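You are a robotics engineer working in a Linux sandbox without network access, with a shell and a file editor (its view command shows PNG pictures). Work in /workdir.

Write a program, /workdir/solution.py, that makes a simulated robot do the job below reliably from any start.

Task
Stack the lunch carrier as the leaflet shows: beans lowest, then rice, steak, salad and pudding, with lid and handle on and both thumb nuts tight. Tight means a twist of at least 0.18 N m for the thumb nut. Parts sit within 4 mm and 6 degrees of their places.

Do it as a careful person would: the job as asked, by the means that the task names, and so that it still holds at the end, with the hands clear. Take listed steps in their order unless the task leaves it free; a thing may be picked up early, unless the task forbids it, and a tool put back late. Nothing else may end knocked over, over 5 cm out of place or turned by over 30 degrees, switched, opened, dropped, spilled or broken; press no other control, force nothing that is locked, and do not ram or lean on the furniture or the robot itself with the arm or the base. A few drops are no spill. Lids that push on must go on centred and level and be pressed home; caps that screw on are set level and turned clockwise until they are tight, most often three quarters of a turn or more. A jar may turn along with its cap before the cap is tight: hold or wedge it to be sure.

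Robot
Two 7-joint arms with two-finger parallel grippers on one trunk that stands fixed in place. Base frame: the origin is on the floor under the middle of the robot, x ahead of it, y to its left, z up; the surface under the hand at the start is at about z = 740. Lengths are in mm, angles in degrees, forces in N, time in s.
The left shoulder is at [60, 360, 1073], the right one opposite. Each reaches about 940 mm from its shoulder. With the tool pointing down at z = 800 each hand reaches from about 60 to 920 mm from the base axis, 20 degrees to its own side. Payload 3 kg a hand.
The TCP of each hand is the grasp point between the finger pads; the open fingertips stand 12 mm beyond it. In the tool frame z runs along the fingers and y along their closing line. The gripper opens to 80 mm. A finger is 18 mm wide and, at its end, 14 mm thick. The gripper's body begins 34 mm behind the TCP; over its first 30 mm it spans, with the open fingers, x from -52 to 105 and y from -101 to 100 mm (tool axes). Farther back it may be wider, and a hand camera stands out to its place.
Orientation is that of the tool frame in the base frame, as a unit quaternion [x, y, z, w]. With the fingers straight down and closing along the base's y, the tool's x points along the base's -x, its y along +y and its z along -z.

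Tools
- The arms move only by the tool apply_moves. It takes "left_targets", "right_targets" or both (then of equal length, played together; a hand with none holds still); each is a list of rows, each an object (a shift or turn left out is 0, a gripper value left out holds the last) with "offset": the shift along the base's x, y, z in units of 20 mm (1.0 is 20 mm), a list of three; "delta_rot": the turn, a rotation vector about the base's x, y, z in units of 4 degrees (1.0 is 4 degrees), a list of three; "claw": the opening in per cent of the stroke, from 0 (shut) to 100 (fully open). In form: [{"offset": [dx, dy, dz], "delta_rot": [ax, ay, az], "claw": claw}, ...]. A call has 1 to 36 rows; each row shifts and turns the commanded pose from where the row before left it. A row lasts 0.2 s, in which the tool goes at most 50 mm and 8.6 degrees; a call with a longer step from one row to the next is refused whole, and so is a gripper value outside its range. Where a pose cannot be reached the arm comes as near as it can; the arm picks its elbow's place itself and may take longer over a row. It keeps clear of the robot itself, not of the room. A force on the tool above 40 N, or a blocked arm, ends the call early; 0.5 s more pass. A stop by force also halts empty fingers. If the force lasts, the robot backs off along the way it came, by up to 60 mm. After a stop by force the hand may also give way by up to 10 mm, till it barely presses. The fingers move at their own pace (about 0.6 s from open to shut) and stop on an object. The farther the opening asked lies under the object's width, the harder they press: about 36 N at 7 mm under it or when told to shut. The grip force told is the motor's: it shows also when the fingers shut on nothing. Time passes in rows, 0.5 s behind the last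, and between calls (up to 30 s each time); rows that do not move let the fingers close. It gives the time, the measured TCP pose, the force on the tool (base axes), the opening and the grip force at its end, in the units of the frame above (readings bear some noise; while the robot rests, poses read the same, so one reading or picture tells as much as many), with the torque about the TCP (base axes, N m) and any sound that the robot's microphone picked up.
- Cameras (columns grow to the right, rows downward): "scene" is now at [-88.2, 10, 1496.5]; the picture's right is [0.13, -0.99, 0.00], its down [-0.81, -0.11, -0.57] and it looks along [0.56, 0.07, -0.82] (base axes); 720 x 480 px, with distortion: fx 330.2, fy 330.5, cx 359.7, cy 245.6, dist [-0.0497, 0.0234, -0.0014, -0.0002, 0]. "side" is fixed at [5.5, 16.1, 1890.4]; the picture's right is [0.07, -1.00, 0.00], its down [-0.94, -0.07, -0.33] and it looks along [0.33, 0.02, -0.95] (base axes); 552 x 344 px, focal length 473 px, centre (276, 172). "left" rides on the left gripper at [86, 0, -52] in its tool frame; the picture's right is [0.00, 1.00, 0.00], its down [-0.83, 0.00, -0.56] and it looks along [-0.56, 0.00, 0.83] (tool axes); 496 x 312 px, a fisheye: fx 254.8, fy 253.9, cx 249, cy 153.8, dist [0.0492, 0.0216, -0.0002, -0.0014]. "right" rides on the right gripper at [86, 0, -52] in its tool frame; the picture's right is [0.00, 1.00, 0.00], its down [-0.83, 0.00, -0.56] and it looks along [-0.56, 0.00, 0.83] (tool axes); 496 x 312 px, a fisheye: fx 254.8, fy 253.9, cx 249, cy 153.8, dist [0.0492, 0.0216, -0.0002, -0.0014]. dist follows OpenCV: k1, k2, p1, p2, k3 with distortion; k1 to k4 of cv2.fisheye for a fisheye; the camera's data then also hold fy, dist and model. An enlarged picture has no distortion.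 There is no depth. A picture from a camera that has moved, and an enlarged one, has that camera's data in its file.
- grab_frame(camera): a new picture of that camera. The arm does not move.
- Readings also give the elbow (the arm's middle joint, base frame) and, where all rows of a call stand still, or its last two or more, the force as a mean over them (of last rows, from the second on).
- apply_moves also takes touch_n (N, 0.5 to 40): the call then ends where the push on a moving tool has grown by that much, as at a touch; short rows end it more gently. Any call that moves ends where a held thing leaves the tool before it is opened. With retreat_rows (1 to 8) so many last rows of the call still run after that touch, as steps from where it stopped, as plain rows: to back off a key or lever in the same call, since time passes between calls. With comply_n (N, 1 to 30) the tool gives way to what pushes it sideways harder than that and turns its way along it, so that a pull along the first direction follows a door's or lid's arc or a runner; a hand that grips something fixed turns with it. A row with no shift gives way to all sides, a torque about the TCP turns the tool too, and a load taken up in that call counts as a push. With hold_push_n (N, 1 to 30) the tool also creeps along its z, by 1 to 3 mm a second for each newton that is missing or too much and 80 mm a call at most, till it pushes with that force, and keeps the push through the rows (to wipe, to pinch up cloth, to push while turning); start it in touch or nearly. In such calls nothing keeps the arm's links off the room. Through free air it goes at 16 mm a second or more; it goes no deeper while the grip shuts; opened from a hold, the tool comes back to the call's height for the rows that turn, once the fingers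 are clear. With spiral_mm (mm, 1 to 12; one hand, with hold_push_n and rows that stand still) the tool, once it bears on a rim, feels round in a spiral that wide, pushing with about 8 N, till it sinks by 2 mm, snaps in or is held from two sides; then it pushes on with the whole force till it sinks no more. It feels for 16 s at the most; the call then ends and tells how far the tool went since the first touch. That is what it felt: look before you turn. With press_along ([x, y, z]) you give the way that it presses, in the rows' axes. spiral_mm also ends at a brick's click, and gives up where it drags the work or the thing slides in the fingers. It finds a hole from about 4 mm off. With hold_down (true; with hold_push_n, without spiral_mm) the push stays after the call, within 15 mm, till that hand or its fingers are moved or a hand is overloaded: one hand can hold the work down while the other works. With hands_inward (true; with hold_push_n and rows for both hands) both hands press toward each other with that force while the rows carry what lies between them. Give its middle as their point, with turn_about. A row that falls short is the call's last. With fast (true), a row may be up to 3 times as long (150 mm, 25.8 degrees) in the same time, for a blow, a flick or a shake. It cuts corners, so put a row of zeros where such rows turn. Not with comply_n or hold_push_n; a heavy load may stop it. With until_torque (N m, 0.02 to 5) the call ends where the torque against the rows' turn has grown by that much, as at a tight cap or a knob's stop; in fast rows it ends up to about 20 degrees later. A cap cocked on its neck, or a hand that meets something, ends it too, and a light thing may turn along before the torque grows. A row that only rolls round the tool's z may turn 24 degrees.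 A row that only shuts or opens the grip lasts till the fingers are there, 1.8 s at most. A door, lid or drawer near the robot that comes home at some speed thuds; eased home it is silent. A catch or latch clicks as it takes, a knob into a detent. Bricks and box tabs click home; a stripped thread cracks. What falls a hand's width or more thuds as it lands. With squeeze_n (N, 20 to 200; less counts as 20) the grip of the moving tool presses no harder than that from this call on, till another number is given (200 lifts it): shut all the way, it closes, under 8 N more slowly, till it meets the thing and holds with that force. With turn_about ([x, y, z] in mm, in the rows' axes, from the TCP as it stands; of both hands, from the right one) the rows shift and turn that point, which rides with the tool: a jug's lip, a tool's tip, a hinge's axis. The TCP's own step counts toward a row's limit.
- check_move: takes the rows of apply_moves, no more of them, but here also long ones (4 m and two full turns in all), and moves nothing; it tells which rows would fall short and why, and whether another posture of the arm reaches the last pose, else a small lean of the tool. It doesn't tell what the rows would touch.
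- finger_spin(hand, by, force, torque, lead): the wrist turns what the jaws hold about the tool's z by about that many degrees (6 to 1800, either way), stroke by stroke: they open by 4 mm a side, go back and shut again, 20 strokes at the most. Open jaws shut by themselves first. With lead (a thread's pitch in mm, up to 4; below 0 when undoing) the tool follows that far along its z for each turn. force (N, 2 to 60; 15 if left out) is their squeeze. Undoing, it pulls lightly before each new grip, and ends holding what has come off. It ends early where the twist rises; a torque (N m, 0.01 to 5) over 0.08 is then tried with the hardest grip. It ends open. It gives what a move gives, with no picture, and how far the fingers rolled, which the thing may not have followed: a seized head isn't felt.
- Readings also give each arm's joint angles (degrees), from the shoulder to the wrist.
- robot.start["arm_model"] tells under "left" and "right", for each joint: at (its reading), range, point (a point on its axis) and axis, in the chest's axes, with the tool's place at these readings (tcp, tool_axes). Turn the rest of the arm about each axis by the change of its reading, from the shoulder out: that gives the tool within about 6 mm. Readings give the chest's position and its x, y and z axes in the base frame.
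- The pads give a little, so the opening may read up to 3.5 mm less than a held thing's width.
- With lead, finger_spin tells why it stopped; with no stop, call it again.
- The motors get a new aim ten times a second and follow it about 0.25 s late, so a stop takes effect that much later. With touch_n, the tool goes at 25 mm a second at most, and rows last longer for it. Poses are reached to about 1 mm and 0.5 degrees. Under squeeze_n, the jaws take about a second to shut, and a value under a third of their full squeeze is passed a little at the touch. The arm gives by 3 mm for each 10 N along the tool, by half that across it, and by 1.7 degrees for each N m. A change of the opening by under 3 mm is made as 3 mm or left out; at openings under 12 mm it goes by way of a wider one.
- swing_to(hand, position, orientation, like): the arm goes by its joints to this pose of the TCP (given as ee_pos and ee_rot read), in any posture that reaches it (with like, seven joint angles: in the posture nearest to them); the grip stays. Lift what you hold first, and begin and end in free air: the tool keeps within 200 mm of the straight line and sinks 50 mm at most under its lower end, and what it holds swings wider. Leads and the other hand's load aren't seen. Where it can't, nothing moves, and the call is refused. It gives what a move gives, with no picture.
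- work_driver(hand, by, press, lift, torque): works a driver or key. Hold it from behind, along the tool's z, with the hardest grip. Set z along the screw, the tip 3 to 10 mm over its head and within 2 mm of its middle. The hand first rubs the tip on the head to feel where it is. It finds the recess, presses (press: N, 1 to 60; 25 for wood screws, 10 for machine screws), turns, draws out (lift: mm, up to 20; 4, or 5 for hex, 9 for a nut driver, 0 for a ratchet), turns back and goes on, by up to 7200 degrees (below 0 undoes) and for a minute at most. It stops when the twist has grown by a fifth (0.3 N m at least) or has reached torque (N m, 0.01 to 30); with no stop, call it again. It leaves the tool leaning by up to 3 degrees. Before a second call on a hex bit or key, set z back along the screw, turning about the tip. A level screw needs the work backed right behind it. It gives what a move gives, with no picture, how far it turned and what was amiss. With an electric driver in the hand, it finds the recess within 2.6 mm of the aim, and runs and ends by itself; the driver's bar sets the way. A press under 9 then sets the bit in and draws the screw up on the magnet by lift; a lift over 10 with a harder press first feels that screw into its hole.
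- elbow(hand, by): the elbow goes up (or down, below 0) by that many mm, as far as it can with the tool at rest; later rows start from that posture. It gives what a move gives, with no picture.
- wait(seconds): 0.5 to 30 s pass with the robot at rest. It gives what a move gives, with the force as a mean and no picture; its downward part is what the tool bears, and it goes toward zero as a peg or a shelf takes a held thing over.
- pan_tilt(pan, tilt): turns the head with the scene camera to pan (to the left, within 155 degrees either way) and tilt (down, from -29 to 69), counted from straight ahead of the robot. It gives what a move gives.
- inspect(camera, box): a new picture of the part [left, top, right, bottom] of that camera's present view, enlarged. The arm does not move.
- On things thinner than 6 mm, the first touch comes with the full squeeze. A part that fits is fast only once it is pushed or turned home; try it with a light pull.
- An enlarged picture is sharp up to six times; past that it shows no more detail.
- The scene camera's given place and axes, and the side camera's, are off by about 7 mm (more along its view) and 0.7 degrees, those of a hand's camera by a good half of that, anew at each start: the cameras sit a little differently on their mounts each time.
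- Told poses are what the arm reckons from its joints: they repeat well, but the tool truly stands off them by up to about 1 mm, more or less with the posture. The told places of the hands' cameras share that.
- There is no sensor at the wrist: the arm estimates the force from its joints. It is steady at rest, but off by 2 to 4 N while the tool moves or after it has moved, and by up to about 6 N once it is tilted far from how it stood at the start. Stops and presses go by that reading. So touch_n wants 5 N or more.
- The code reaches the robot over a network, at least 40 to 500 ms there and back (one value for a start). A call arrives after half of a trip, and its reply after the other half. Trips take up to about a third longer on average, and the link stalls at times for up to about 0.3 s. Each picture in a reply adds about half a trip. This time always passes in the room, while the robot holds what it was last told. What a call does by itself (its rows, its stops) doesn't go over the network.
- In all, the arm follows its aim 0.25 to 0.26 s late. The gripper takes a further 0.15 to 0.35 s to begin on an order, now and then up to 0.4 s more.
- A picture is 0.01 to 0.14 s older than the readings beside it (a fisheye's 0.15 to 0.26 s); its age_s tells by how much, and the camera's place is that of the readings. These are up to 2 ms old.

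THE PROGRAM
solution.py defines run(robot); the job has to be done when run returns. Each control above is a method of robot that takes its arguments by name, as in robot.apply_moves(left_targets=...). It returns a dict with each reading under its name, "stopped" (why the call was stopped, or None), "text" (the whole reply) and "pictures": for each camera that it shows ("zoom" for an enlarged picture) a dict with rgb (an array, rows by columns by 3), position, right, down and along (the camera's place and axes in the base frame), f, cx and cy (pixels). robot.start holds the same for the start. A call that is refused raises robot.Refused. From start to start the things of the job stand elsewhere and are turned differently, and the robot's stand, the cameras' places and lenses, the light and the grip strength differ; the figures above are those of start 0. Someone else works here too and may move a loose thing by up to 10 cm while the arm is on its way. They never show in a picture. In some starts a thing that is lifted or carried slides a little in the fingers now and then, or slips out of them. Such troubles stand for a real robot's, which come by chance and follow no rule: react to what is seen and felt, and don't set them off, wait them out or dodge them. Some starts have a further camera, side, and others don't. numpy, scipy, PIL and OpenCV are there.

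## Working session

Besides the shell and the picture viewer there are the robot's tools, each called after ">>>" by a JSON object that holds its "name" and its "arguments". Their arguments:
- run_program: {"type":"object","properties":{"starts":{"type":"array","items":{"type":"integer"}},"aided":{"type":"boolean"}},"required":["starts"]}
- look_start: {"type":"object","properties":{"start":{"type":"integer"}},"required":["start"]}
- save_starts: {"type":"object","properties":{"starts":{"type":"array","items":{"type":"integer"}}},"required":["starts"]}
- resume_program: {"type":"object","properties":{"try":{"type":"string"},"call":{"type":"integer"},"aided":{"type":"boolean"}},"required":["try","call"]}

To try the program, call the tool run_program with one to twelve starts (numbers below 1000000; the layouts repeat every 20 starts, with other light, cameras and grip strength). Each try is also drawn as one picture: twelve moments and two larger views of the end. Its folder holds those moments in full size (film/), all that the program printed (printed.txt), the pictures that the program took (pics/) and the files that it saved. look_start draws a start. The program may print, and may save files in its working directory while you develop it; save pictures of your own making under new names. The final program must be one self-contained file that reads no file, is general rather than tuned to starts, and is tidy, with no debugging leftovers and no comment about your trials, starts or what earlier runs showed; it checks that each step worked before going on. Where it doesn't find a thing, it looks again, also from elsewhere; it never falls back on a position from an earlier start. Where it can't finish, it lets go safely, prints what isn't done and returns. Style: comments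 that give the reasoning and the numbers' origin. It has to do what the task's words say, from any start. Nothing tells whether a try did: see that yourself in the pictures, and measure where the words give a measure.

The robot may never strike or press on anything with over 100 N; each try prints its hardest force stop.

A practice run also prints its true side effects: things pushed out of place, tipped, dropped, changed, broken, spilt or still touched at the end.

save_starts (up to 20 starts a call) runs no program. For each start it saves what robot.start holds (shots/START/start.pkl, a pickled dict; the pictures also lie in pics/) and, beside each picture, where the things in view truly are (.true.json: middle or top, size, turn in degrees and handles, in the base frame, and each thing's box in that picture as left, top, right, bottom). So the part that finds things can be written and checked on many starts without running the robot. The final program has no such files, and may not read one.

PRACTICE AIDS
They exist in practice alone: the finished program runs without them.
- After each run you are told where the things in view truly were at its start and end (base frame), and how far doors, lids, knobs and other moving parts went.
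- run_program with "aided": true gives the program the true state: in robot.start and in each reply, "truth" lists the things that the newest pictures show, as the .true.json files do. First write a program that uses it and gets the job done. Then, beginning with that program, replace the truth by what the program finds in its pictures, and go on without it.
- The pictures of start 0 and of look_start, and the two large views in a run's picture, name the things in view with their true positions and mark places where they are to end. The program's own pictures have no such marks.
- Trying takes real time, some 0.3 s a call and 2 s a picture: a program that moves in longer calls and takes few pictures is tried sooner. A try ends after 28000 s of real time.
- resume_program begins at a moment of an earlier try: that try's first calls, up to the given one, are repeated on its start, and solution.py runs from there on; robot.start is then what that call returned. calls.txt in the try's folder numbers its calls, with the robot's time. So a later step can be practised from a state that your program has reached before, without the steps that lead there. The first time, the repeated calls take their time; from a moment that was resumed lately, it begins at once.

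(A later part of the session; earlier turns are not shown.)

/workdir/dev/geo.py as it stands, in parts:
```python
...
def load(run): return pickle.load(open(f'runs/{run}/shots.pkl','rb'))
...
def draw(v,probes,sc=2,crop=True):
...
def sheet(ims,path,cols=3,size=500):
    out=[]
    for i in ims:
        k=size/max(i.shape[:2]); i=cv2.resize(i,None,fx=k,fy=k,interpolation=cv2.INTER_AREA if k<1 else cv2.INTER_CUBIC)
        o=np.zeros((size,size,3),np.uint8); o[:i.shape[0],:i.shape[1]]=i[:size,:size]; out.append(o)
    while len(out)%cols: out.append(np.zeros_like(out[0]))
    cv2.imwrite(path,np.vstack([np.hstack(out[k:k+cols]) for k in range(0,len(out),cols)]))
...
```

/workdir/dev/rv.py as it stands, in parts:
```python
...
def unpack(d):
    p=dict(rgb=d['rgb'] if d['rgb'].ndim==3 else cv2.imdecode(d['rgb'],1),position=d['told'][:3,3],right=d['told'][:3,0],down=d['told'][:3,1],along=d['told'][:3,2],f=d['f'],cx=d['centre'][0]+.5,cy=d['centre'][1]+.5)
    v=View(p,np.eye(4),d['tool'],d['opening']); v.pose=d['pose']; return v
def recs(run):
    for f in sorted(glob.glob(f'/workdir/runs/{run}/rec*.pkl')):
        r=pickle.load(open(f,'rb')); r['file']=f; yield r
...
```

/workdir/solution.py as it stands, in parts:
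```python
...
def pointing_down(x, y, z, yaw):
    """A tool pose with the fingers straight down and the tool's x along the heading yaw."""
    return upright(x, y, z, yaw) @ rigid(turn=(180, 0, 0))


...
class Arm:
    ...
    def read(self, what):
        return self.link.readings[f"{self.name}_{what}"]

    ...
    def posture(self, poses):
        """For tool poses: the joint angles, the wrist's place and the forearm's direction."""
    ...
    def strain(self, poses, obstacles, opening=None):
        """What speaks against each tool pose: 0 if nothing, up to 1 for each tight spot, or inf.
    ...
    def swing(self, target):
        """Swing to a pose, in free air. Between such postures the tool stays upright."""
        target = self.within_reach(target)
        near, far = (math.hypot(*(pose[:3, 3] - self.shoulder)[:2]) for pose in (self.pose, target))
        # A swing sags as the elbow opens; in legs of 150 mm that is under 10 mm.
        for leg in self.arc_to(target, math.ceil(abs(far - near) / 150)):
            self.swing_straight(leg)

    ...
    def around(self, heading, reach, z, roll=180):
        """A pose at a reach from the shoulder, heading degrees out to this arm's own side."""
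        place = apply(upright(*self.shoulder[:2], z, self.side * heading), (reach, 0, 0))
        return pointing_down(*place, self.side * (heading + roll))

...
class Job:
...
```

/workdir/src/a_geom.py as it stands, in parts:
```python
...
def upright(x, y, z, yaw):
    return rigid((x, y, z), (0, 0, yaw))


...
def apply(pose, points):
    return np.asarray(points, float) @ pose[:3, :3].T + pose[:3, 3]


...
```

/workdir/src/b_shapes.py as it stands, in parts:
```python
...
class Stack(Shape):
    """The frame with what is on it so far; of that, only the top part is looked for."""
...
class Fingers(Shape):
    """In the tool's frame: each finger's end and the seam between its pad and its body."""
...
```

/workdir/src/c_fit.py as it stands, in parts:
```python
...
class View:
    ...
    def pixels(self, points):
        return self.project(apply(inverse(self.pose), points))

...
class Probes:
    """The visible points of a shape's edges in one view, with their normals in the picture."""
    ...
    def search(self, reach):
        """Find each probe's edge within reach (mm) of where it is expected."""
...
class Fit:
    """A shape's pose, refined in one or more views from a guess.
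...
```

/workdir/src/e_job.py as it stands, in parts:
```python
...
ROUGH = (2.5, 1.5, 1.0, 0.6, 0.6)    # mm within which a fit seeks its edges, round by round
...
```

>>> {"name": "run_program", "arguments": {"starts": [3,8,0,1], "aided": true}}

```text
start 3: the program ran to its end; ended at 447 s after 250 calls; force stops 0; side effects: none; picture: runs/012_start3/film.png
truly, at the start (base frame, mm): carrier frame middle [637.0, 13.0, 862.0], turned 113.0 degrees; bean pan middle [518.0, 463.0, 761.0], turned -96.0 degrees; rice pan middle [555.0, -188.0, 761.0], turned 158.0 degrees; steak pan middle [302.0, -63.0, 761.0], turned 90.0 degrees; salad pan middle [318.0, 333.0, 761.0], turned -75.0 degrees; pudding pan middle [512.0, 229.0, 761.0], turned -56.0 degrees; carrier lid middle [630.0, -420.0, 752.0], turned -126.0 degrees; carrying handle middle [459.0, 23.0, 762.0], turned -66.0 degrees; thumb nut middle [410.0, -284.0, 747.0], turned -100.0 degrees; thumb nut middle [339.0, -336.0, 747.0], turned -96.0 degrees; carrier leaflet middle [755.0, 451.0, 873.0], turned -94.0 degrees
truly, at the end (base frame, mm): carrier frame middle [637.0, 13.0, 862.0], turned 113.0 degrees; bean pan middle [637.0, 13.0, 768.0], turned 112.0 degrees; rice pan middle [637.0, 12.0, 806.0], turned -68.0 degrees; steak pan middle [637.0, 13.0, 844.0], turned 113.0 degrees; salad pan middle [318.0, 333.0, 761.0], turned -75.0 degrees; pudding pan middle [512.0, 229.0, 761.0], turned -56.0 degrees; carrier lid middle [630.0, -420.0, 752.0], turned -126.0 degrees; carrying handle middle [459.0, 23.0, 762.0], turned -66.0 degrees; thumb nut middle [410.0, -284.0, 747.0], turned -100.0 degrees; thumb nut middle [339.0, -336.0, 747.0], turned -96.0 degrees
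Setback: the bean pan is not where it was
Setback: the rice pan sticks on the rods
Setback: swing_to was refused: it found no way there; nothing moved
Setback: swing_to was refused: it found no way there; nothing moved
Setback: swing_to was refused: it found no way there; nothing moved
Not done: salad pan, pudding pan, lid, handle, first thumb nut, second thumb nut

start 8: the program ran to its end; ended at 476 s after 330 calls; force stops 0; side effects: none; picture: runs/012_start8/film.png
truly, at the start (base frame, mm): carrier frame middle [455.0, 50.0, 862.0], turned -90.0 degrees; bean pan middle [569.0, 513.0, 761.0], turned -66.0 degrees; rice pan middle [634.0, -111.0, 761.0], turned 148.0 degrees; steak pan middle [290.0, 273.0, 761.0], turned 16.0 degrees; salad pan middle [396.0, 491.0, 761.0], turned -99.0 degrees; pudding pan middle [479.0, 245.0, 761.0], turned -75.0 degrees; carrier lid middle [413.0, -404.0, 752.0], turned -178.0 degrees; carrying handle middle [486.0, -159.0, 762.0], turned -90.0 degrees; thumb nut middle [386.0, -81.0, 747.0], turned 15.0 degrees; thumb nut middle [278.0, -272.0, 747.0], turned 53.0 degrees; carrier leaflet middle [791.0, 406.0, 873.0], turned -89.0 degrees
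truly, at the end (base frame, mm): carrier frame middle [455.0, 50.0, 862.0], turned -90.0 degrees; bean pan middle [456.0, 50.0, 768.0], turned -90.0 degrees; rice pan middle [455.0, 50.0, 806.0], turned 90.0 degrees; steak pan middle [455.0, 51.0, 844.0], turned -90.0 degrees; salad pan middle [455.0, 51.0, 882.0], turned -90.0 degrees; pudding pan middle [454.0, 50.0, 920.0], turned -90.0 degrees; carrier lid middle [455.0, 49.0, 947.0], turned -90.0 degrees; carrying handle middle [454.0, 50.0, 981.0], turned -90.0 degrees; thumb nut middle [386.0, -81.0, 747.0], turned 15.0 degrees; thumb nut middle [278.0, -272.0, 747.0], turned 53.0 degrees
Setback: the bean pan is not where it was
Setback: a rod's tip can't be made out
Setback: a rod's tip can't be made out
Setback: a rod's tip can't be made out
Not done: first thumb nut, second thumb nut

start 0: the program ran to its end; ended at 412 s after 214 calls; force stops 0; side effects: none; picture: runs/012_start0/film.png
truly, at the start (base frame, mm): carrier frame middle [333.0, -20.0, 862.0], turned 167.0 degrees; bean pan middle [538.0, 467.0, 761.0], turned -79.0 degrees; rice pan middle [569.0, -10.0, 761.0], turned -19.0 degrees; steak pan middle [335.0, 202.0, 761.0], turned -61.0 degrees; salad pan middle [376.0, 444.0, 761.0], turned -52.0 degrees; pudding pan middle [549.0, 235.0, 761.0], turned -45.0 degrees; carrier lid middle [627.0, -229.0, 752.0], turned 118.0 degrees; carrying handle middle [378.0, -421.0, 762.0], turned -16.0 degrees; thumb nut middle [432.0, -205.0, 747.0], turned 55.0 degrees; thumb nut middle [344.0, -229.0, 747.0], turned -172.0 degrees; carrier leaflet middle [780.0, 422.0, 873.0], turned -88.0 degrees
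truly, at the end (base frame, mm): carrier frame middle [333.0, -20.0, 862.0], turned 167.0 degrees; bean pan middle [333.0, -19.0, 768.0], turned 167.0 degrees; rice pan middle [334.0, -20.0, 806.0], turned -13.0 degrees; steak pan middle [453.0, 222.0, 761.0], turned -25.0 degrees; salad pan middle [376.0, 444.0, 761.0], turned -52.0 degrees; pudding pan middle [563.0, 239.0, 761.0], turned -52.0 degrees; carrier lid middle [627.0, -229.0, 752.0], turned 118.0 degrees; carrying handle middle [378.0, -421.0, 762.0], turned -16.0 degrees; thumb nut middle [432.0, -205.0, 747.0], turned 55.0 degrees; thumb nut middle [344.0, -229.0, 747.0], turned -172.0 degrees
Setback: the steak pan caught on a rod's tip
Setback: the steak pan caught on a rod's tip
Setback: it slipped out of the fingers
Not done: steak pan, salad pan, pudding pan, lid, handle, first thumb nut, second thumb nut

start 1: the program ran to its end; ended at 348 s after 178 calls; force stops 0; side effects: marmita rice is still touched; picture: runs/012_start1/film.png
truly, at the start (base frame, mm): carrier frame middle [505.0, -50.0, 862.0], turned -90.0 degrees; bean pan middle [636.0, 275.0, 761.0], turned 155.0 degrees; rice pan middle [584.0, -284.0, 761.0], turned 172.0 degrees; steak pan middle [329.0, 89.0, 761.0], turned 67.0 degrees; salad pan middle [395.0, 303.0, 761.0], turned -66.0 degrees; pudding pan middle [708.0, -91.0, 761.0], turned 15.0 degrees; carrier lid middle [366.0, -322.0, 752.0], turned -100.0 degrees; carrying handle middle [563.0, -435.0, 762.0], turned -168.0 degrees; thumb nut middle [368.0, -89.0, 747.0], turned 165.0 degrees; thumb nut middle [397.0, -479.0, 747.0], turned -83.0 degrees
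truly, at the end (base frame, mm): carrier frame middle [505.0, -50.0, 862.0], turned -91.0 degrees; bean pan middle [504.0, -49.0, 768.0], turned 89.0 degrees; rice pan middle [246.0, -718.0, 1194.0], turned -48.0 degrees; steak pan middle [329.0, 89.0, 761.0], turned 67.0 degrees; salad pan middle [395.0, 303.0, 761.0], turned -66.0 degrees; pudding pan middle [708.0, -91.0, 761.0], turned 15.0 degrees; carrier lid middle [366.0, -322.0, 752.0], turned -100.0 degrees; carrying handle middle [563.0, -435.0, 762.0], turned -168.0 degrees; thumb nut middle [368.0, -89.0, 747.0], turned 165.0 degrees; thumb nut middle [397.0, -479.0, 747.0], turned -83.0 degrees
Setback: the rice pan caught on a rod's tip
Setback: the rice pan sticks on the rods
Setback: the rice pan sticks on the rods
Not done: rice pan, steak pan, salad pan, pudding pan, lid, handle, first thumb nut, second thumb nut
```

```bash
cd /workdir && grep -v " rod \| held \|located.*share 0.[89]" runs/012_start8/trace.txt | cut -c1-170 | head -80; grep " rod " runs/012_start8/trace.txt | tail -12
```

```text
11 t7.3 surveyed  [] 
25 t59.3 calibrated r x [-1.63, 0.78, 3.5, -0.12, -0.35, -0.03, 1.52, -1.98, -0.75, -0.4] shares [0.97, 0.83, 0.93, 0.95, 0.91, 0.98]
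40 t83.6 calibrated l x [0.24, 0.38, -3.08, -0.2, 0.03, -0.02, 0.58, 0.81, 0.09, 0.11] shares [0.98, 0.89, 0.93, 0.89, 0.98, 0.98]
40 t83.6 plan l bean pan strain 0.03 lean 0 
45 t91.1 stack l frame share 0.85 hole 1.00 err [-0.2, -0.4, -0.9] 0.1 tilt 0.1/0 
50 t93.9 rods l err [0.0, -0.5, -1.0] 0.0 tilt 0.0/0 
57 t103.1 located l bean pan share 0.19 hole 0.50 err [-1.9, 74.2, -0.9] -1.2 tilt 0.1/0 
57 t103.1 setback the bean pan is not where it was  
67 t112.3 plan l bean pan strain 0.07 lean 0 
73 t127.3 stack l frame share 0.83 hole 1.00 err [-0.5, -0.2, -1.1] 0.1 tilt 0.1/0 
78 t130.1 rods l err [-0.2, -0.4, -1.0] 0.1 tilt 0.0/0 
85 t140.3 located l bean pan share 0.79 hole 1.00 err [-0.4, -0.3, -0.5] 0.3 tilt 0.1/0 
94 t154.1 aligned l miss [0.38, 0.04, 4.38]
98 t166.4 lowered l F [-0.2, 0.6, -4.0] T [-0.22, 0.17, 0.02] w 4.3 z 787.8 yaw 90 off 1.69
100 t167.7 seated l bean pan share 0.71 hole 0.92 err [-0.1, -0.1, -0.5] 0.1 tilt 0.1/0 shift [1.09, 0.34, 0.5]
100 t167.7 plan l rice pan strain 0.07 lean 0 
105 t174.8 stack l frame share 0.75 hole 0.80 err [-0.1, -0.1, -0.7] 0.1 tilt 0.0/0 
110 t177.8 rods l err [-0.2, -0.3, -0.6] 0.0 tilt 0.0/0 
117 t188.3 located l rice pan share 1.00 hole 1.00 err [-0.5, -0.0, -1.0] 0.5 tilt 0.0/0 
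129 t205.2 aligned l miss [1.01, 0.53, 4.69]
133 t216.1 lowered l F [-0.5, 0.9, 1.8] T [-0.25, 0.28, 0.17] w 4.3 z 824.2 yaw 90 off 0.42
135 t217.7 seated l rice pan share 0.82 hole 1.00 err [-0.1, 0.2, -0.7] 0.4 tilt 0.4/0 shift [0.08, 0.61, -0.15]
135 t217.7 plan r steak pan strain 0.10 lean 0 
141 t230.6 stack r frame share 0.91 hole 0.88 err [0.8, 0.1, -0.3] 0.2 tilt 0.1/0 
146 t233.5 rods r err [0.9, -0.1, -0.7] 0.1 tilt 0.0/0 
153 t244.7 located r steak pan share 0.79 hole 1.00 err [1.2, 0.1, -0.2] 0.6 tilt 0.2/0 
162 t258.8 aligned r miss [1.44, 1.43, 5.03]
166 t268.2 lowered r F [-0.1, -0.1, 0.5] T [0.08, -0.08, -0.12] w 4.3 z 862.9 yaw -90 off 0.51
168 t269.4 seated r steak pan share 0.69 hole 0.88 err [1.4, -0.8, -0.8] 0.4 tilt 0.6/0 shift [0.58, 0.17, -0.15]
168 t269.4 plan l salad pan strain 0.11 lean 0 
176 t283.7 stack l frame share 0.78 hole 0.94 err [0.1, 0.2, -0.8] 0.0 tilt 0.3/0 
181 t286.8 rods l err [-0.2, -0.4, -1.0] 0.1 tilt 0.0/0 
197 t311.7 aligned l miss [0.69, 0.83, 6.43]
201 t320.3 lowered l F [-0.8, 0.6, -1.0] T [-0.3, -0.21, 0.1] w 4.3 z 901.7 yaw 90 off 1.52
203 t321.5 seated l salad pan share 0.73 hole 0.75 err [0.3, -0.6, -0.2] 0.4 tilt 0.2/0 shift [0.41, 0.77, 0.73]
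203 t321.5 plan l pudding pan strain 0.00 lean 0 
208 t327.6 stack l frame share 0.77 hole 0.86 err [0.1, -0.0, -0.8] 0.2 tilt 0.2/0 
213 t330.5 rods l err [-0.1, -0.5, -1.2] 0.1 tilt 0.0/0 
228 t349.7 aligned l miss [0.14, 0.33, 4.86]
231 t355.4 lowered l F [-0.5, -0.7, -0.7] T [-0.02, -0.19, 0.07] w 4.3 z 938.6 yaw 90 off 1.2
233 t356.6 seated l pudding pan share 0.72 hole 0.50 err [0.0, -0.3, -0.5] 0.1 tilt 0.2/0 shift [-0.96, 0.23, 0.63]
233 t356.6 plan r lid strain 0.80 lean 10 
239 t367.9 stack r frame share 0.90 hole 0.88 err [0.1, -0.0, -0.3] 0.3 tilt 0.2/0 
244 t370.9 rods r err [1.0, -0.5, -0.6] 0.1 tilt 0.0/0 
261 t397.6 aligned r miss [0.89, 0.08, 5.13]
265 t405.3 lowered r F [-1.1, 1.2, -0.3] T [-0.04, 0.11, 0.03] w 31.3 z 961.0 yaw -90 off 0.3
267 t406.5 seated r lid share 0.84 hole 0.50 err [1.2, -0.5, -0.7] -0.1 tilt 0.2/0 shift [0.18, -0.9, -0.04]
267 t406.5 plan r handle strain 0.01 lean 0 
272 t412.1 stack r frame share 0.78 hole 0.62 err [0.9, -1.1, -0.7] -0.0 tilt 0.2/0 
277 t414.8 rods r err [0.9, -0.2, -0.8] 0.1 tilt 0.0/0 
283 t423.6 located r handle share 1.00 hole 1.00 err [0.5, -0.1, -0.1] -0.2 tilt 0.1/0 
293 t436.5 aligned r miss [0.98, 1.13, 4.97]
297 t442.9 lowered r F [-1.6, 0.2, 3.5] T [-0.08, -0.04, -0.08] w 14.9 z 992.6 yaw -90 off 0.85
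299 t444.0 seated r handle share 0.70 hole 0.21 err [1.7, -1.6, 0.7] -0.3 tilt 1.1/0 shift [-0.01, -1.11, 1.52]
299 t444.0 plan r first thumb nut strain 0.75 lean 0 
304 t449.8 stack r frame share 0.55 hole 0.44 err [1.7, -0.1, -0.6] -0.6 tilt 0.0/0 
308 t452.5 setback a rod's tip can't be made out  
308 t452.5 plan r first thumb nut strain 0.72 lean 0 
313 t457.8 stack r frame share 0.54 hole 0.52 err [1.6, 0.5, -0.9] 0.1 tilt 0.0/0 
317 t460.6 setback a rod's tip can't be made out  
317 t460.6 plan r first thumb nut strain 0.71 lean 0 
322 t466.0 stack r frame share 0.48 hole 0.35 err [2.1, -0.2, -0.5] -0.9 tilt 0.1/0 
326 t468.5 setback a rod's tip can't be made out  
146 t233.5 rod r frame share 0.89 hole 1.00  off [-0.05, -0.4, -0.06]
180 t286.8 rod l frame share 0.88 hole 1.00  off [-0.23, -1.2, -0.37]
181 t286.8 rod l frame share 0.71 hole 0.60  off [-0.13, -1.37, -0.24]
212 t330.5 rod l frame share 0.92 hole 1.00  off [-0.06, -0.86, -0.57]
213 t330.5 rod l frame share 0.88 hole 1.00  off [-0.27, -1.04, -0.49]
243 t370.9 rod r frame share 0.98 hole 1.00  off [1.66, -0.66, -0.04]
244 t370.9 rod r frame share 0.80 hole 1.00  off [1.09, -0.54, 0.08]
276 t414.8 rod r frame share 0.92 hole 0.95  off [-0.13, 0.82, -0.16]
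277 t414.8 rod r frame share 0.71 hole 0.85  off [0.17, 0.45, -0.1]
308 t452.5 rod r frame share 0.00 hole 0.00  off [-2.8, -2.8, 0.0]
317 t460.6 rod r frame share 0.00 hole 0.00  off [-2.8, -2.8, 0.0]
326 t468.5 rod r frame share 0.00 hole 0.00  off [-2.8, -2.8, 0.0]
```

```bash
cd /workdir && for k in 1 0 3; do echo == $k; grep -B9 "setback" runs/012_start$k/trace.txt | cut -c1-170 | head -48; done
```

```text
== 1
82 t163.5 rod r frame share 0.69 hole 0.46  off [1.68, -0.16, 0.1]
82 t163.5 rods r err [0.5, 0.3, -1.0] -0.1 tilt 0.0/0 
87 t173.6 located r rice pan share 0.78 hole 1.00 err [-1.3, 0.4, 4.0] 0.4 tilt 0.4/0 
89 t176.1 located r rice pan share 0.88 hole 1.00 err [-1.1, 0.3, 4.9] 0.4 tilt 0.3/0 
93 t183.1 held r rice pan share 0.62 hole 0.83 err [-0.3, 0.1, 5.0] -0.0 tilt 0.6/0 moved 6.32
98 t193.2 held r rice pan share 0.70 hole 0.89 err [-0.7, -0.2, 4.9] -0.3 tilt 0.3/1 moved 0.61
98 t193.2 aligned r miss [1.52, 1.52, 6.08]
100 t196.6 touch r F [-2.7, 0.1, 2.3] T [0.03, -0.09, -0.18] w 4.6 z 990.5 yaw -90 left 12.9
101 t196.6 held r rice pan share 0.73 hole 0.89 err [-0.9, -0.6, 5.6] 0.2 tilt 0.7/1 moved 1.24
101 t196.6 setback the rice pan caught on a rod's tip  
--
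127 t243.6 held r rice pan share 0.61 hole 0.92 err [-0.5, 0.3, 5.2] -0.6 tilt 0.6/0 moved 6.4
132 t253.4 held r rice pan share 0.75 hole 1.00 err [-0.8, -0.8, 5.7] -0.2 tilt 0.6/1 moved 2.25
132 t253.4 aligned r miss [3.17, 1.15, 4.22]
134 t255.2 held r rice pan share 0.74 hole 1.00 err [-1.3, 0.1, 5.0] 0.3 tilt 0.1/0 moved 0.07
134 t255.2 aligned r miss [0.29, 0.16, 0.36]
136 t258.0 held r rice pan share 0.69 hole 0.75 err [-1.3, -0.6, 4.9] 0.2 tilt 0.6/0 moved 0.48
137 t266.0 touch r F [-1.1, 1.7, -2.3] T [-0.1, 0.09, -0.09] w 4.2 z 825.9 yaw -93 left 5.72
138 t267.4 touch r F [-0.7, 0.3, -2.2] T [0.02, 0.09, -0.03] w 4.2 z 825.9 yaw -93 left 5.72
138 t267.4 lowered r F [-0.7, 0.3, -2.2] T [0.02, 0.09, -0.03] w 4.2 z 825.9 yaw -93 off 6.22
138 t267.4 setback the rice pan sticks on the rods  
--
164 t315.3 held r rice pan share 0.63 hole 0.89 err [-0.4, -0.2, 5.0] -0.9 tilt 0.7/0 moved 5.82
169 t325.2 held r rice pan share 0.73 hole 1.00 err [-1.5, -0.9, 4.7] 0.1 tilt 0.3/1 moved 4.73
169 t325.2 aligned r miss [4.21, 1.65, 1.11]
171 t328.0 held r rice pan share 0.75 hole 1.00 err [-0.7, -0.3, 5.2] -0.3 tilt 0.2/0 moved 0.09
171 t328.0 aligned r miss [0.47, 0.07, 0.62]
173 t330.7 held r rice pan share 0.80 hole 0.88 err [-0.6, -0.1, 5.1] 0.2 tilt 0.3/0 moved 0.22
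174 t338.7 touch r F [0.1, 0.3, -1.9] T [-0.05, 0.14, -0.08] w 4.2 z 828.7 yaw -95 left 4.88
175 t340.0 touch r F [-0.6, 1.7, -1.4] T [-0.24, 0.05, 0.0] w 4.2 z 828.7 yaw -95 left 4.87
175 t340.0 lowered r F [-0.6, 1.7, -1.4] T [-0.24, 0.05, 0.0] w 4.2 z 828.7 yaw -95 off 5.37
175 t340.0 setback the rice pan sticks on the rods  
== 0
114 t238.9 rods r err [1.0, 1.2, -2.0] 0.8 tilt 0.0/0 
120 t249.4 located r steak pan share 0.83 hole 1.00 err [1.4, -0.4, 1.8] -0.6 tilt 0.3/0 
122 t252.0 located r steak pan share 0.78 hole 1.00 err [1.5, -0.4, 2.2] -0.5 tilt 0.2/0 
126 t259.3 held r steak pan share 0.62 hole 1.00 err [1.5, -0.3, 2.1] -0.0 tilt 0.6/0 moved 4.26
132 t269.8 held r steak pan share 0.69 hole 1.00 err [1.0, -0.6, 2.2] 0.4 tilt 0.1/1 moved 0.71
132 t269.8 aligned r miss [0.17, 2.42, 5.28]
134 t272.0 held r steak pan share 0.68 hole 1.00 err [1.2, -0.4, 2.2] 0.5 tilt 0.2/1 moved 0.06
134 t272.0 aligned r miss [0.21, 0.72, 1.05]
137 t276.5 held r steak pan share 0.67 hole 1.00 err [2.0, 0.2, 2.9] 0.0 tilt 8.8/8 moved 10.65
137 t276.5 setback the steak pan caught on a rod's tip  
--
154 t306.4 rods r err [1.0, 1.1, -1.9] 0.8 tilt 0.0/0 
160 t317.1 located r steak pan share 0.81 hole 0.96 err [0.8, -0.8, 1.4] 0.3 tilt 0.5/0 
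162 t319.8 located r steak pan share 0.72 hole 0.88 err [0.4, -0.7, 2.2] 0.4 tilt 0.4/0 
166 t327.1 held r steak pan share 0.64 hole 1.00 err [1.2, -0.5, 2.8] -0.1 tilt 1.0/0 moved 4.11
172 t337.2 held r steak pan share 0.70 hole 1.00 err [1.7, -0.3, 3.1] 0.3 tilt 0.4/1 moved 3.45
172 t337.2 aligned r miss [0.95, 3.21, 4.46]
174 t340.5 held r steak pan share 0.71 hole 1.00 err [1.5, -0.3, 2.8] 0.3 tilt 0.2/0 moved 0.06
174 t340.5 aligned r miss [0.63, 0.9, 0.35]
177 t344.9 held r steak pan share 0.64 hole 0.96 err [1.6, -0.4, 2.9] 0.9 tilt 8.5/8 moved 11.42
177 t344.9 setback the steak pan caught on a rod's tip  
--
193 t375.0 rod r frame share 0.79 hole 0.50  off [-0.82, -0.83, -0.68]
194 t375.0 rod r frame share 0.63 hole 0.75  off [-1.3, 0.63, -0.17]
194 t375.0 rods r err [1.2, 1.1, -2.0] 0.8 tilt 0.0/0 
200 t385.7 located r steak pan share 0.78 hole 0.94 err [0.8, -0.5, 1.3] 0.2 tilt 0.6/0 
202 t388.4 located r steak pan share 0.75 hole 1.00 err [0.4, -0.5, 2.0] 0.3 tilt 0.4/0 
206 t395.9 held r steak pan share 0.69 hole 1.00 err [0.8, -1.0, 2.7] 0.3 tilt 0.4/0 moved 4.56
   ! 208 t400.6 apply_moves stopped in row 4 (right hand): the held thing left the tool; the comma []
208 t400.6 slipped r steak pan at [381.0, 188.0, 992.0] 
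210 t402.3 seated r steak pan share 0.29 hole 0.33 err [-124.0, -236.0, 80.8] 14.8 tilt 0.2/0 shift [-5.09, 4.9, -0.24]
210 t402.3 setback it slipped out of the fingers  
== 3
27 t68.0 calibrated r x [1.0, -5.36, -2.04, 0.05, -0.19, 0.01, -2.43, 1.64, -0.49, -0.06] shares [0.92, 0.91, 0.92, 0.91, 0.96, 0.96]
44 t98.7 calibrated l x [4.74, -0.54, -3.75, 0.05, 0.14, 0.05, 1.27, -2.98, 0.34, -0.13] shares [0.95, 0.9, 0.88, 0.98, 0.98, 0.98]
44 t98.7 plan l bean pan strain 0.07 lean 0 
49 t106.9 stack l frame share 0.96 hole 0.93 err [-0.2, -1.3, -0.3] -0.6 tilt 0.2/0 
53 t110.7 rod l frame share 0.83 hole 1.00  off [-0.58, 0.59, 0.08]
54 t110.7 rod l frame share 0.88 hole 0.85  off [-0.71, 0.48, 0.19]
54 t110.7 rods l err [-0.5, -1.1, -0.0] -0.6 tilt 0.0/0 
60 t122.2 located l bean pan share 0.89 hole 1.00 err [0.4, -0.1, 0.1] -0.2 tilt 0.1/0 
62 t124.6 located l bean pan share 0.10 hole 0.17 err [80.0, 49.6, -0.1] -6.1 tilt 0.0/0 
62 t124.6 setback the bean pan is not where it was  
--
123 t229.7 located l rice pan share 0.97 hole 1.00 err [-0.0, -1.4, 0.3] 0.1 tilt 0.1/0 
125 t232.1 located l rice pan share 0.95 hole 1.00 err [-0.4, -0.9, 0.8] 0.1 tilt 0.1/0 
129 t239.2 held l rice pan share 0.74 hole 0.73 err [-0.1, -0.7, -0.0] 0.2 tilt 1.1/1 moved 2.43
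134 t249.2 held l rice pan share 0.74 hole 0.73 err [-0.8, -1.1, 0.2] 0.6 tilt 0.1/0 moved 0.43
134 t249.2 aligned l miss [1.42, 0.32, 5.29]
137 t254.3 held l rice pan share 0.71 hole 0.49 err [-1.0, -1.1, 0.2] 0.2 tilt 0.0/0 moved 0.05
138 t263.3 touch l F [-0.4, -0.7, -3.6] T [0.03, -0.06, 0.0] w 4.3 z 828.5 yaw 111 left 3.81
139 t264.6 touch l F [-0.7, -0.6, -3.8] T [-0.04, -0.03, -0.07] w 4.3 z 828.5 yaw 111 left 3.81
139 t264.6 lowered l F [-0.7, -0.6, -3.8] T [-0.04, -0.03, -0.07] w 4.3 z 828.5 yaw 111 off 4.31
139 t264.6 setback the rice pan sticks on the rods  
--
202 t376.3 aligned l miss [1.18, 0.37, 5.4]
205 t380.3 held l steak pan share 0.68 hole 0.92 err [-0.1, -0.6, 0.6] -0.7 tilt 0.2/0 moved 0.11
206 t386.9 lowered l F [-0.8, -0.3, -0.6] T [-0.03, -0.31, -0.03] w 4.3 z 862.8 yaw 112 off 0.84
208 t388.3 seated l steak pan share 0.70 hole 0.88 err [-0.4, -0.6, 0.9] -0.7 tilt 0.2/0 shift [0.11, 0.34, 0.96]
208 t388.3 plan r salad pan strain 0.08 lean 0 
217 t407.5 stack r frame share 0.81 hole 0.90 err [1.3, -1.6, -0.1] -0.6 tilt 0.0/0 
221 t411.5 rod r frame share 0.84 hole 0.92  off [0.32, 0.19, -0.49]
222 t411.5 rod r frame share 0.66 hole 0.77  off [0.28, -0.11, -0.11]
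222 t411.5 rods r err [1.6, -1.5, -0.4] -0.7 tilt 0.0/0 
223 t414.1 setback swing_to was refused: it found no way there; nothing moved  
223 t414.1 plan r salad pan strain 0.03 lean 0 
227 t419.4 stack r frame share 0.80 hole 0.80 err [1.7, -1.7, 0.0] -0.6 tilt 0.0/0 
231 t423.2 rod r frame share 0.92 hole 0.98  off [0.14, -0.4, 0.32]
232 t423.2 rod r frame share 0.63 hole 0.77  off [-0.08, -0.24, 0.24]
232 t423.2 rods r err [1.7, -2.0, 0.1] -0.7 tilt 0.0/0 
233 t425.7 setback swing_to was refused: it found no way there; nothing moved  
233 t425.7 plan r salad pan strain 0.03 lean 0 
237 t431.1 stack r frame share 0.82 hole 0.83 err [1.6, -1.7, -0.1] -0.6 tilt 0.0/0 
241 t434.8 rod r frame share 0.90 hole 0.94  off [0.12, 0.08, -0.34]
242 t434.8 rod r frame share 0.65 hole 0.88  off [0.1, -0.05, -0.19]
242 t434.8 rods r err [1.7, -1.6, -0.4] -0.7 tilt 0.0/0 
243 t437.4 setback swing_to was refused: it found no way there; nothing moved  
```

```bash
cd /workdir && for k in 0 1 3 8; do grep calibrated runs/012_start$k/trace.txt | cut -c1-170; grep -m3 "rods l" runs/012_start$k/trace.txt;  grep -m2 "located l" runs/012_start$k/trace.txt; done; cat > dev/c1.py <<'EOF'
import sys; sys.path.insert(0,'/workdir/dev')
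from rv import *
ims=[]
for run in sys.argv[1:]:
  for r in recs(run):
    if r['what']!='calibrated': continue
    t=next(t for t in r['truth'] if t['name']=='carrier frame')
    for d in r['views']:
        v=unpack(d)
        g=upright(*t['centre'][:2],740,t['yaw'])
        f=Fit(Stack(),[v],g,(3,3,3,.01,.01,2),ROUGH)
        ims.append(draw(v,[Probes(Stack(),v,f.pose).search(.6),Probes(Fingers(v.opening),v,v.tool).search(.6)],crop=False))
    break
sheet(ims,'/workdir/pics/m.png',3,600)
EOF
python3 dev/c1.py 012_start1 012_start0
```

```text
24 t67.5 calibrated r x [-2.3, -3.18, 0.26, -0.38, 0.05, -0.17, -1.02, -0.52, -1.12, -1.68] shares [0.9, 0.86, 0.89, 0.5, 0.73, 0.64]
38 t96.0 calibrated l x [2.48, -0.27, 1.08, 0.37, 0.21, 0.02, -1.52, -1.09, -0.56, -0.3] shares [0.89, 0.91, 0.87, 0.96, 0.96, 0.95]
48 t111.7 rods l err [-0.2, -1.3, -0.6] 0.2 tilt 0.0/0 
81 t175.2 rods l err [0.0, -1.0, -1.3] -0.1 tilt 0.0/0 
53 t121.6 located l bean pan share 0.89 hole 1.00 err [0.5, -1.1, -0.3] -0.5 tilt 0.1/0 
55 t124.4 located l bean pan share 0.81 hole 1.00 err [0.6, -1.0, -0.4] -0.5 tilt 0.1/0 
24 t64.3 calibrated r x [-3.97, 6.4, 2.69, -0.05, -0.21, 0.08, 3.27, -3.07, 0.78, -0.15] shares [0.9, 0.89, 0.78, 0.55, 0.57, 0.8]
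39 t90.6 calibrated l x [-0.75, 1.65, 3.02, 0.09, -0.22, -0.08, -1.21, 1.03, -1.73, -0.0] shares [0.95, 0.88, 0.92, 0.93, 0.96, 0.96]
49 t103.1 rods l err [-0.0, 0.9, -0.6] -0.0 tilt 0.0/0 
54 t113.0 located l bean pan share 0.89 hole 1.00 err [-0.4, 0.5, -0.4] -0.1 tilt 0.1/0 
56 t115.4 located l bean pan share 0.85 hole 1.00 err [-0.3, 0.6, -0.5] -0.1 tilt 0.1/0 
27 t68.0 calibrated r x [1.0, -5.36, -2.04, 0.05, -0.19, 0.01, -2.43, 1.64, -0.49, -0.06] shares [0.92, 0.91, 0.92, 0.91, 0.96, 0.96]
44 t98.7 calibrated l x [4.74, -0.54, -3.75, 0.05, 0.14, 0.05, 1.27, -2.98, 0.34, -0.13] shares [0.95, 0.9, 0.88, 0.98, 0.98, 0.98]
54 t110.7 rods l err [-0.5, -1.1, -0.0] -0.6 tilt 0.0/0 
84 t159.5 rods l err [-0.3, -1.1, -0.2] -0.6 tilt 0.0/0 
118 t219.4 rods l err [-0.6, -0.9, 0.0] -0.6 tilt 0.0/0 
60 t122.2 located l bean pan share 0.89 hole 1.00 err [0.4, -0.1, 0.1] -0.2 tilt 0.1/0 
62 t124.6 located l bean pan share 0.10 hole 0.17 err [80.0, 49.6, -0.1] -6.1 tilt 0.0/0 
25 t59.3 calibrated r x [-1.63, 0.78, 3.5, -0.12, -0.35, -0.03, 1.52, -1.98, -0.75, -0.4] shares [0.97, 0.83, 0.93, 0.95, 0.91, 0.98]
40 t83.6 calibrated l x [0.24, 0.38, -3.08, -0.2, 0.03, -0.02, 0.58, 0.81, 0.09, 0.11] shares [0.98, 0.89, 0.93, 0.89, 0.98, 0.98]
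50 t93.9 rods l err [0.0, -0.5, -1.0] 0.0 tilt 0.0/0 
78 t130.1 rods l err [-0.2, -0.4, -1.0] 0.1 tilt 0.0/0 
110 t177.8 rods l err [-0.2, -0.3, -0.6] 0.0 tilt 0.0/0 
55 t101.2 located l bean pan share 0.89 hole 1.00 err [-0.5, -0.6, -1.0] 0.4 tilt 0.0/0 
57 t103.1 located l bean pan share 0.19 hole 0.50 err [-1.9, 74.2, -0.9] -1.2 tilt 0.1/0 
```

View /workdir/pics/m.png

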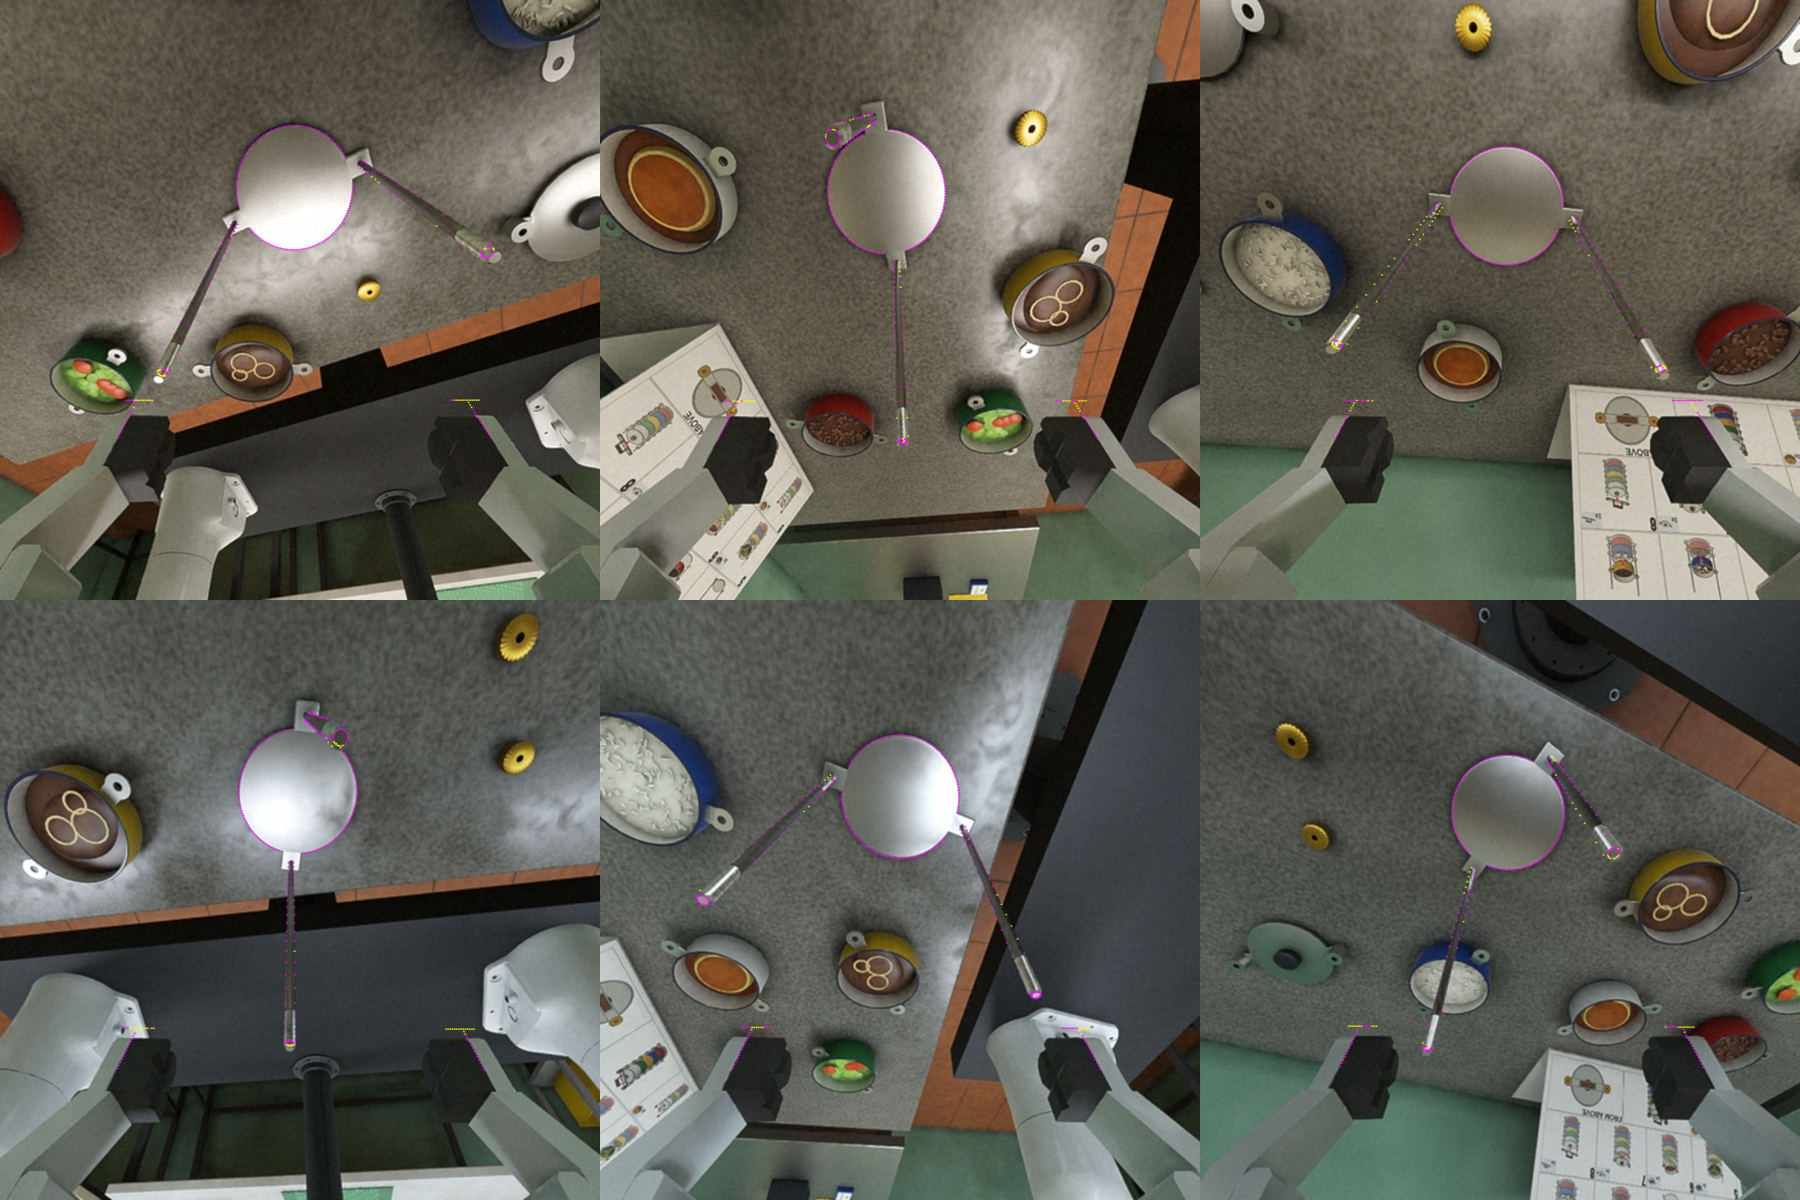

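```bash
cd /workdir && sed -n '221,228p' runs/012_start3/calls.txt | cut -c1-420; python3 - <<'EOF'
import sys; sys.path.insert(0,'/workdir/dev')
from rv import *
st=pickle.load(open('/workdir/shots/3/start.pkl','rb')); print(st['arm_model']['right']['range'])
r=[r for r in recs('012_start8') if r['what']=='calibrated'][0]
v=unpack(r['views'][1]); 
ims=[]
for s in (1,-1):
    p=v.pixels(apply(v.tool,[(9,s*48,0)]))[0].astype(int); 
    im=v.rgb[p[1]-60:p[1]+120,max(p[0]-90,0):p[0]+90].astype(np.uint8); o=np.array([max(p[0]-90,0),p[1]-60])
    im=cv2.resize(im[...,::-1],None,fx=4,fy=4,interpolation=cv2.INTER_CUBIC)
    for y in range(40,68,4):
        for z in range(-30,14,4):
            q=(v.pixels(apply(v.tool,[(9.3,s*y,z)]))[0]-o+.5)*4; cv2.circle(im,tuple(q.astype(int)),2 if (z-10)%20 or y%20 else 5,(0,0,255),-1)
    ims.append(im)
cv2.imwrite('/workdir/pics/m.png',np.hstack([i[:min(len(j) for j in ims)] for i in ims])); print(v.size,v.f)
EOF
```

```text
221 411.8 s inspect
222 412.4 s inspect
223 414.1 s apply_moves
224 417.0 s swing_to
225 418.0 s apply_moves
226 419.4 s apply_moves
227 419.8 s inspect
228 420.5 s inspect
[[-164.0, 164.0], [-99.0, 99.0], [-164.0, 164.0], [6.0, 174.0], [-164.0, 164.0], [-33.0, 179.0], [-209.0, 119.0]]
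[496 496] 258.4
```

View /workdir/pics/m.png

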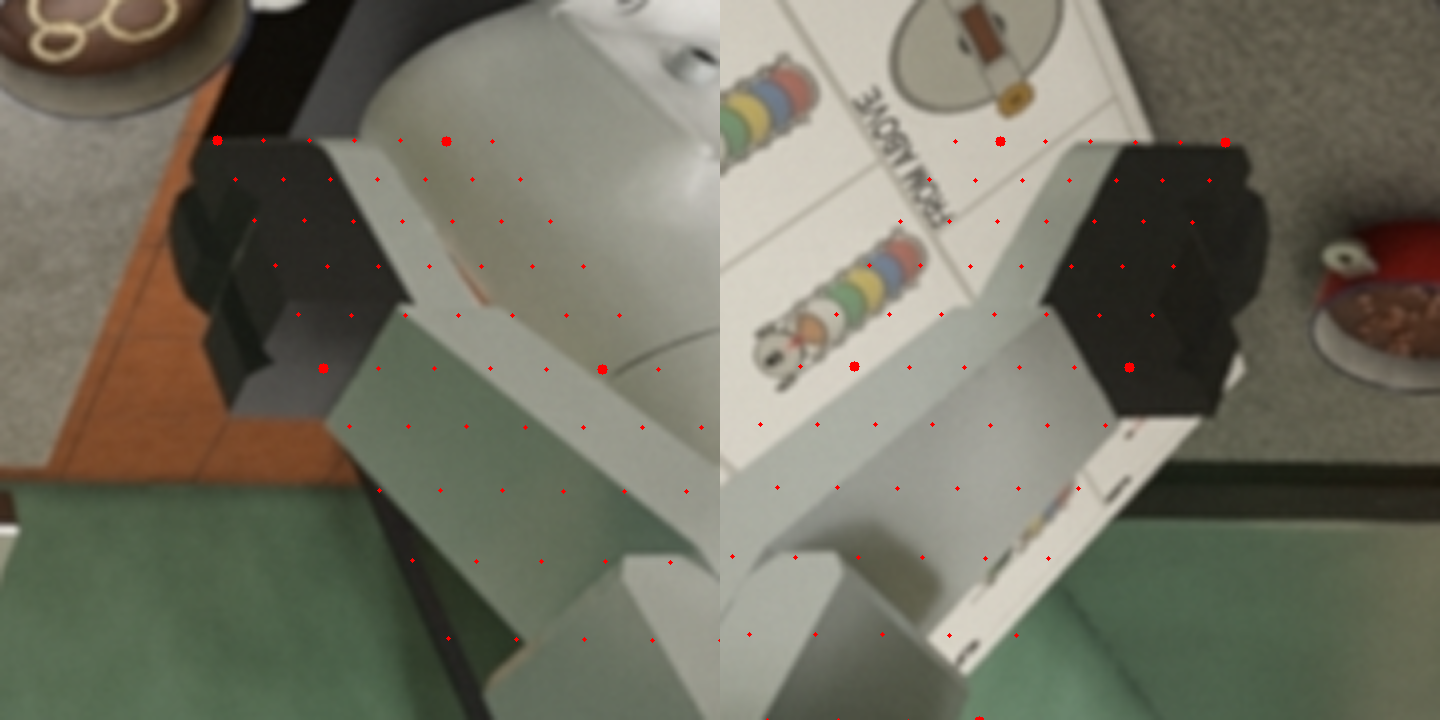

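```bash
cd /workdir && cat src/*.py > solution.py && cat >> solution.py <<'EOF'
def trace(*a,**k): pass
def run(robot):
    j=Job(robot); L,Rr=j.arms
    for head,reach,z in ((55,400,480),(100,400,480)):
        L.swing(L.around(head,reach,740+z))
        for ang in (-5,-45):
          for d in (330,260,200):
            out=[]
            for yaw in (0,90,180,270):
                p=pointing_down(60+d*math.cos(math.radians(ang)),360+d*math.sin(math.radians(ang)),1070,yaw)
                Rr.swing(Rr.around(-30,650,1070))
                if not np.isfinite(Rr.strain(p[None],[])[0]): out.append('-'); continue
                try: Rr.swing(p); out.append('ok%.0f'%np.abs(Rr.posture(p)[0]-Rr.read('joint angles')).max())
                except Setback as e: out.append('NO' if 'no way' in str(e) else str(e)[-60:])
            print(head,ang,d,out)
EOF
```

```text
(no output)
```

>>> {"name": "run_program", "arguments": {"starts": [3]}}

```text
start 3: the program ran to its end; ended at 275 s after 100 calls; force stops 0; side effects: none; picture: runs/013_start3/film.png
truly, at the start (base frame, mm): carrier frame middle [637.0, 13.0, 862.0], turned 113.0 degrees; bean pan middle [518.0, 463.0, 761.0], turned -96.0 degrees; rice pan middle [555.0, -188.0, 761.0], turned 158.0 degrees; steak pan middle [302.0, -63.0, 761.0], turned 90.0 degrees; salad pan middle [318.0, 333.0, 761.0], turned -75.0 degrees; pudding pan middle [512.0, 229.0, 761.0], turned -56.0 degrees; carrier lid middle [630.0, -420.0, 752.0], turned -126.0 degrees; carrying handle middle [459.0, 23.0, 762.0], turned -66.0 degrees; thumb nut middle [410.0, -284.0, 747.0], turned -100.0 degrees; thumb nut middle [339.0, -336.0, 747.0], turned -96.0 degrees; carrier leaflet middle [755.0, 451.0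, 873.0], turned -94.0 degrees
truly, at the end (base frame, mm): carrier frame middle [637.0, 13.0, 862.0], turned 113.0 degrees; bean pan middle [518.0, 463.0, 761.0], turned -96.0 degrees; rice pan middle [555.0, -188.0, 761.0], turned 158.0 degrees; steak pan middle [302.0, -63.0, 761.0], turned 90.0 degrees; salad pan middle [318.0, 333.0, 761.0], turned -75.0 degrees; pudding pan middle [512.0, 229.0, 761.0], turned -56.0 degrees; carrier lid middle [630.0, -420.0, 752.0], turned -126.0 degrees; carrying handle middle [459.0, 23.0, 762.0], turned -66.0 degrees; thumb nut middle [410.0, -284.0, 747.0], turned -100.0 degrees; thumb nut middle [339.0, -336.0, 747.0], turned -96.0 degrees
55 -5 330 ['ok2', 'ok1', 'ok3', 'ok1']
55 -5 260 ['ok2', 'ok4', 'ok2', 'ok1']
55 -5 200 ['ok0', 'NO', 'NO', 'NO']
55 -45 330 ['ok14', 'ok18', 'ok15', 'ok9']
55 -45 260 ['ok6', 'ok10', 'ok5', 'ok4']
55 -45 200 ['NO', 'NO', 'NO', 'NO']
100 -5 330 ['ok3', 'ok1', 'ok1', 'ok0']
100 -5 260 ['ok3', 'ok4', 'ok3', 'ok2']
100 -5 200 ['NO', 'NO', 'NO', 'NO']
100 -45 330 ['ok10', 'ok12', 'ok14', 'ok9']
100 -45 260 ['ok10', 'ok13', 'ok6', 'ok5']
100 -45 200 ['NO', 'NO', 'NO', 'NO']
```

```bash
cd /workdir && FULL=1 python3 dev/rv.py 012_start8 233 267 272 299 304 313 322 239
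```

```text
(no output)
```

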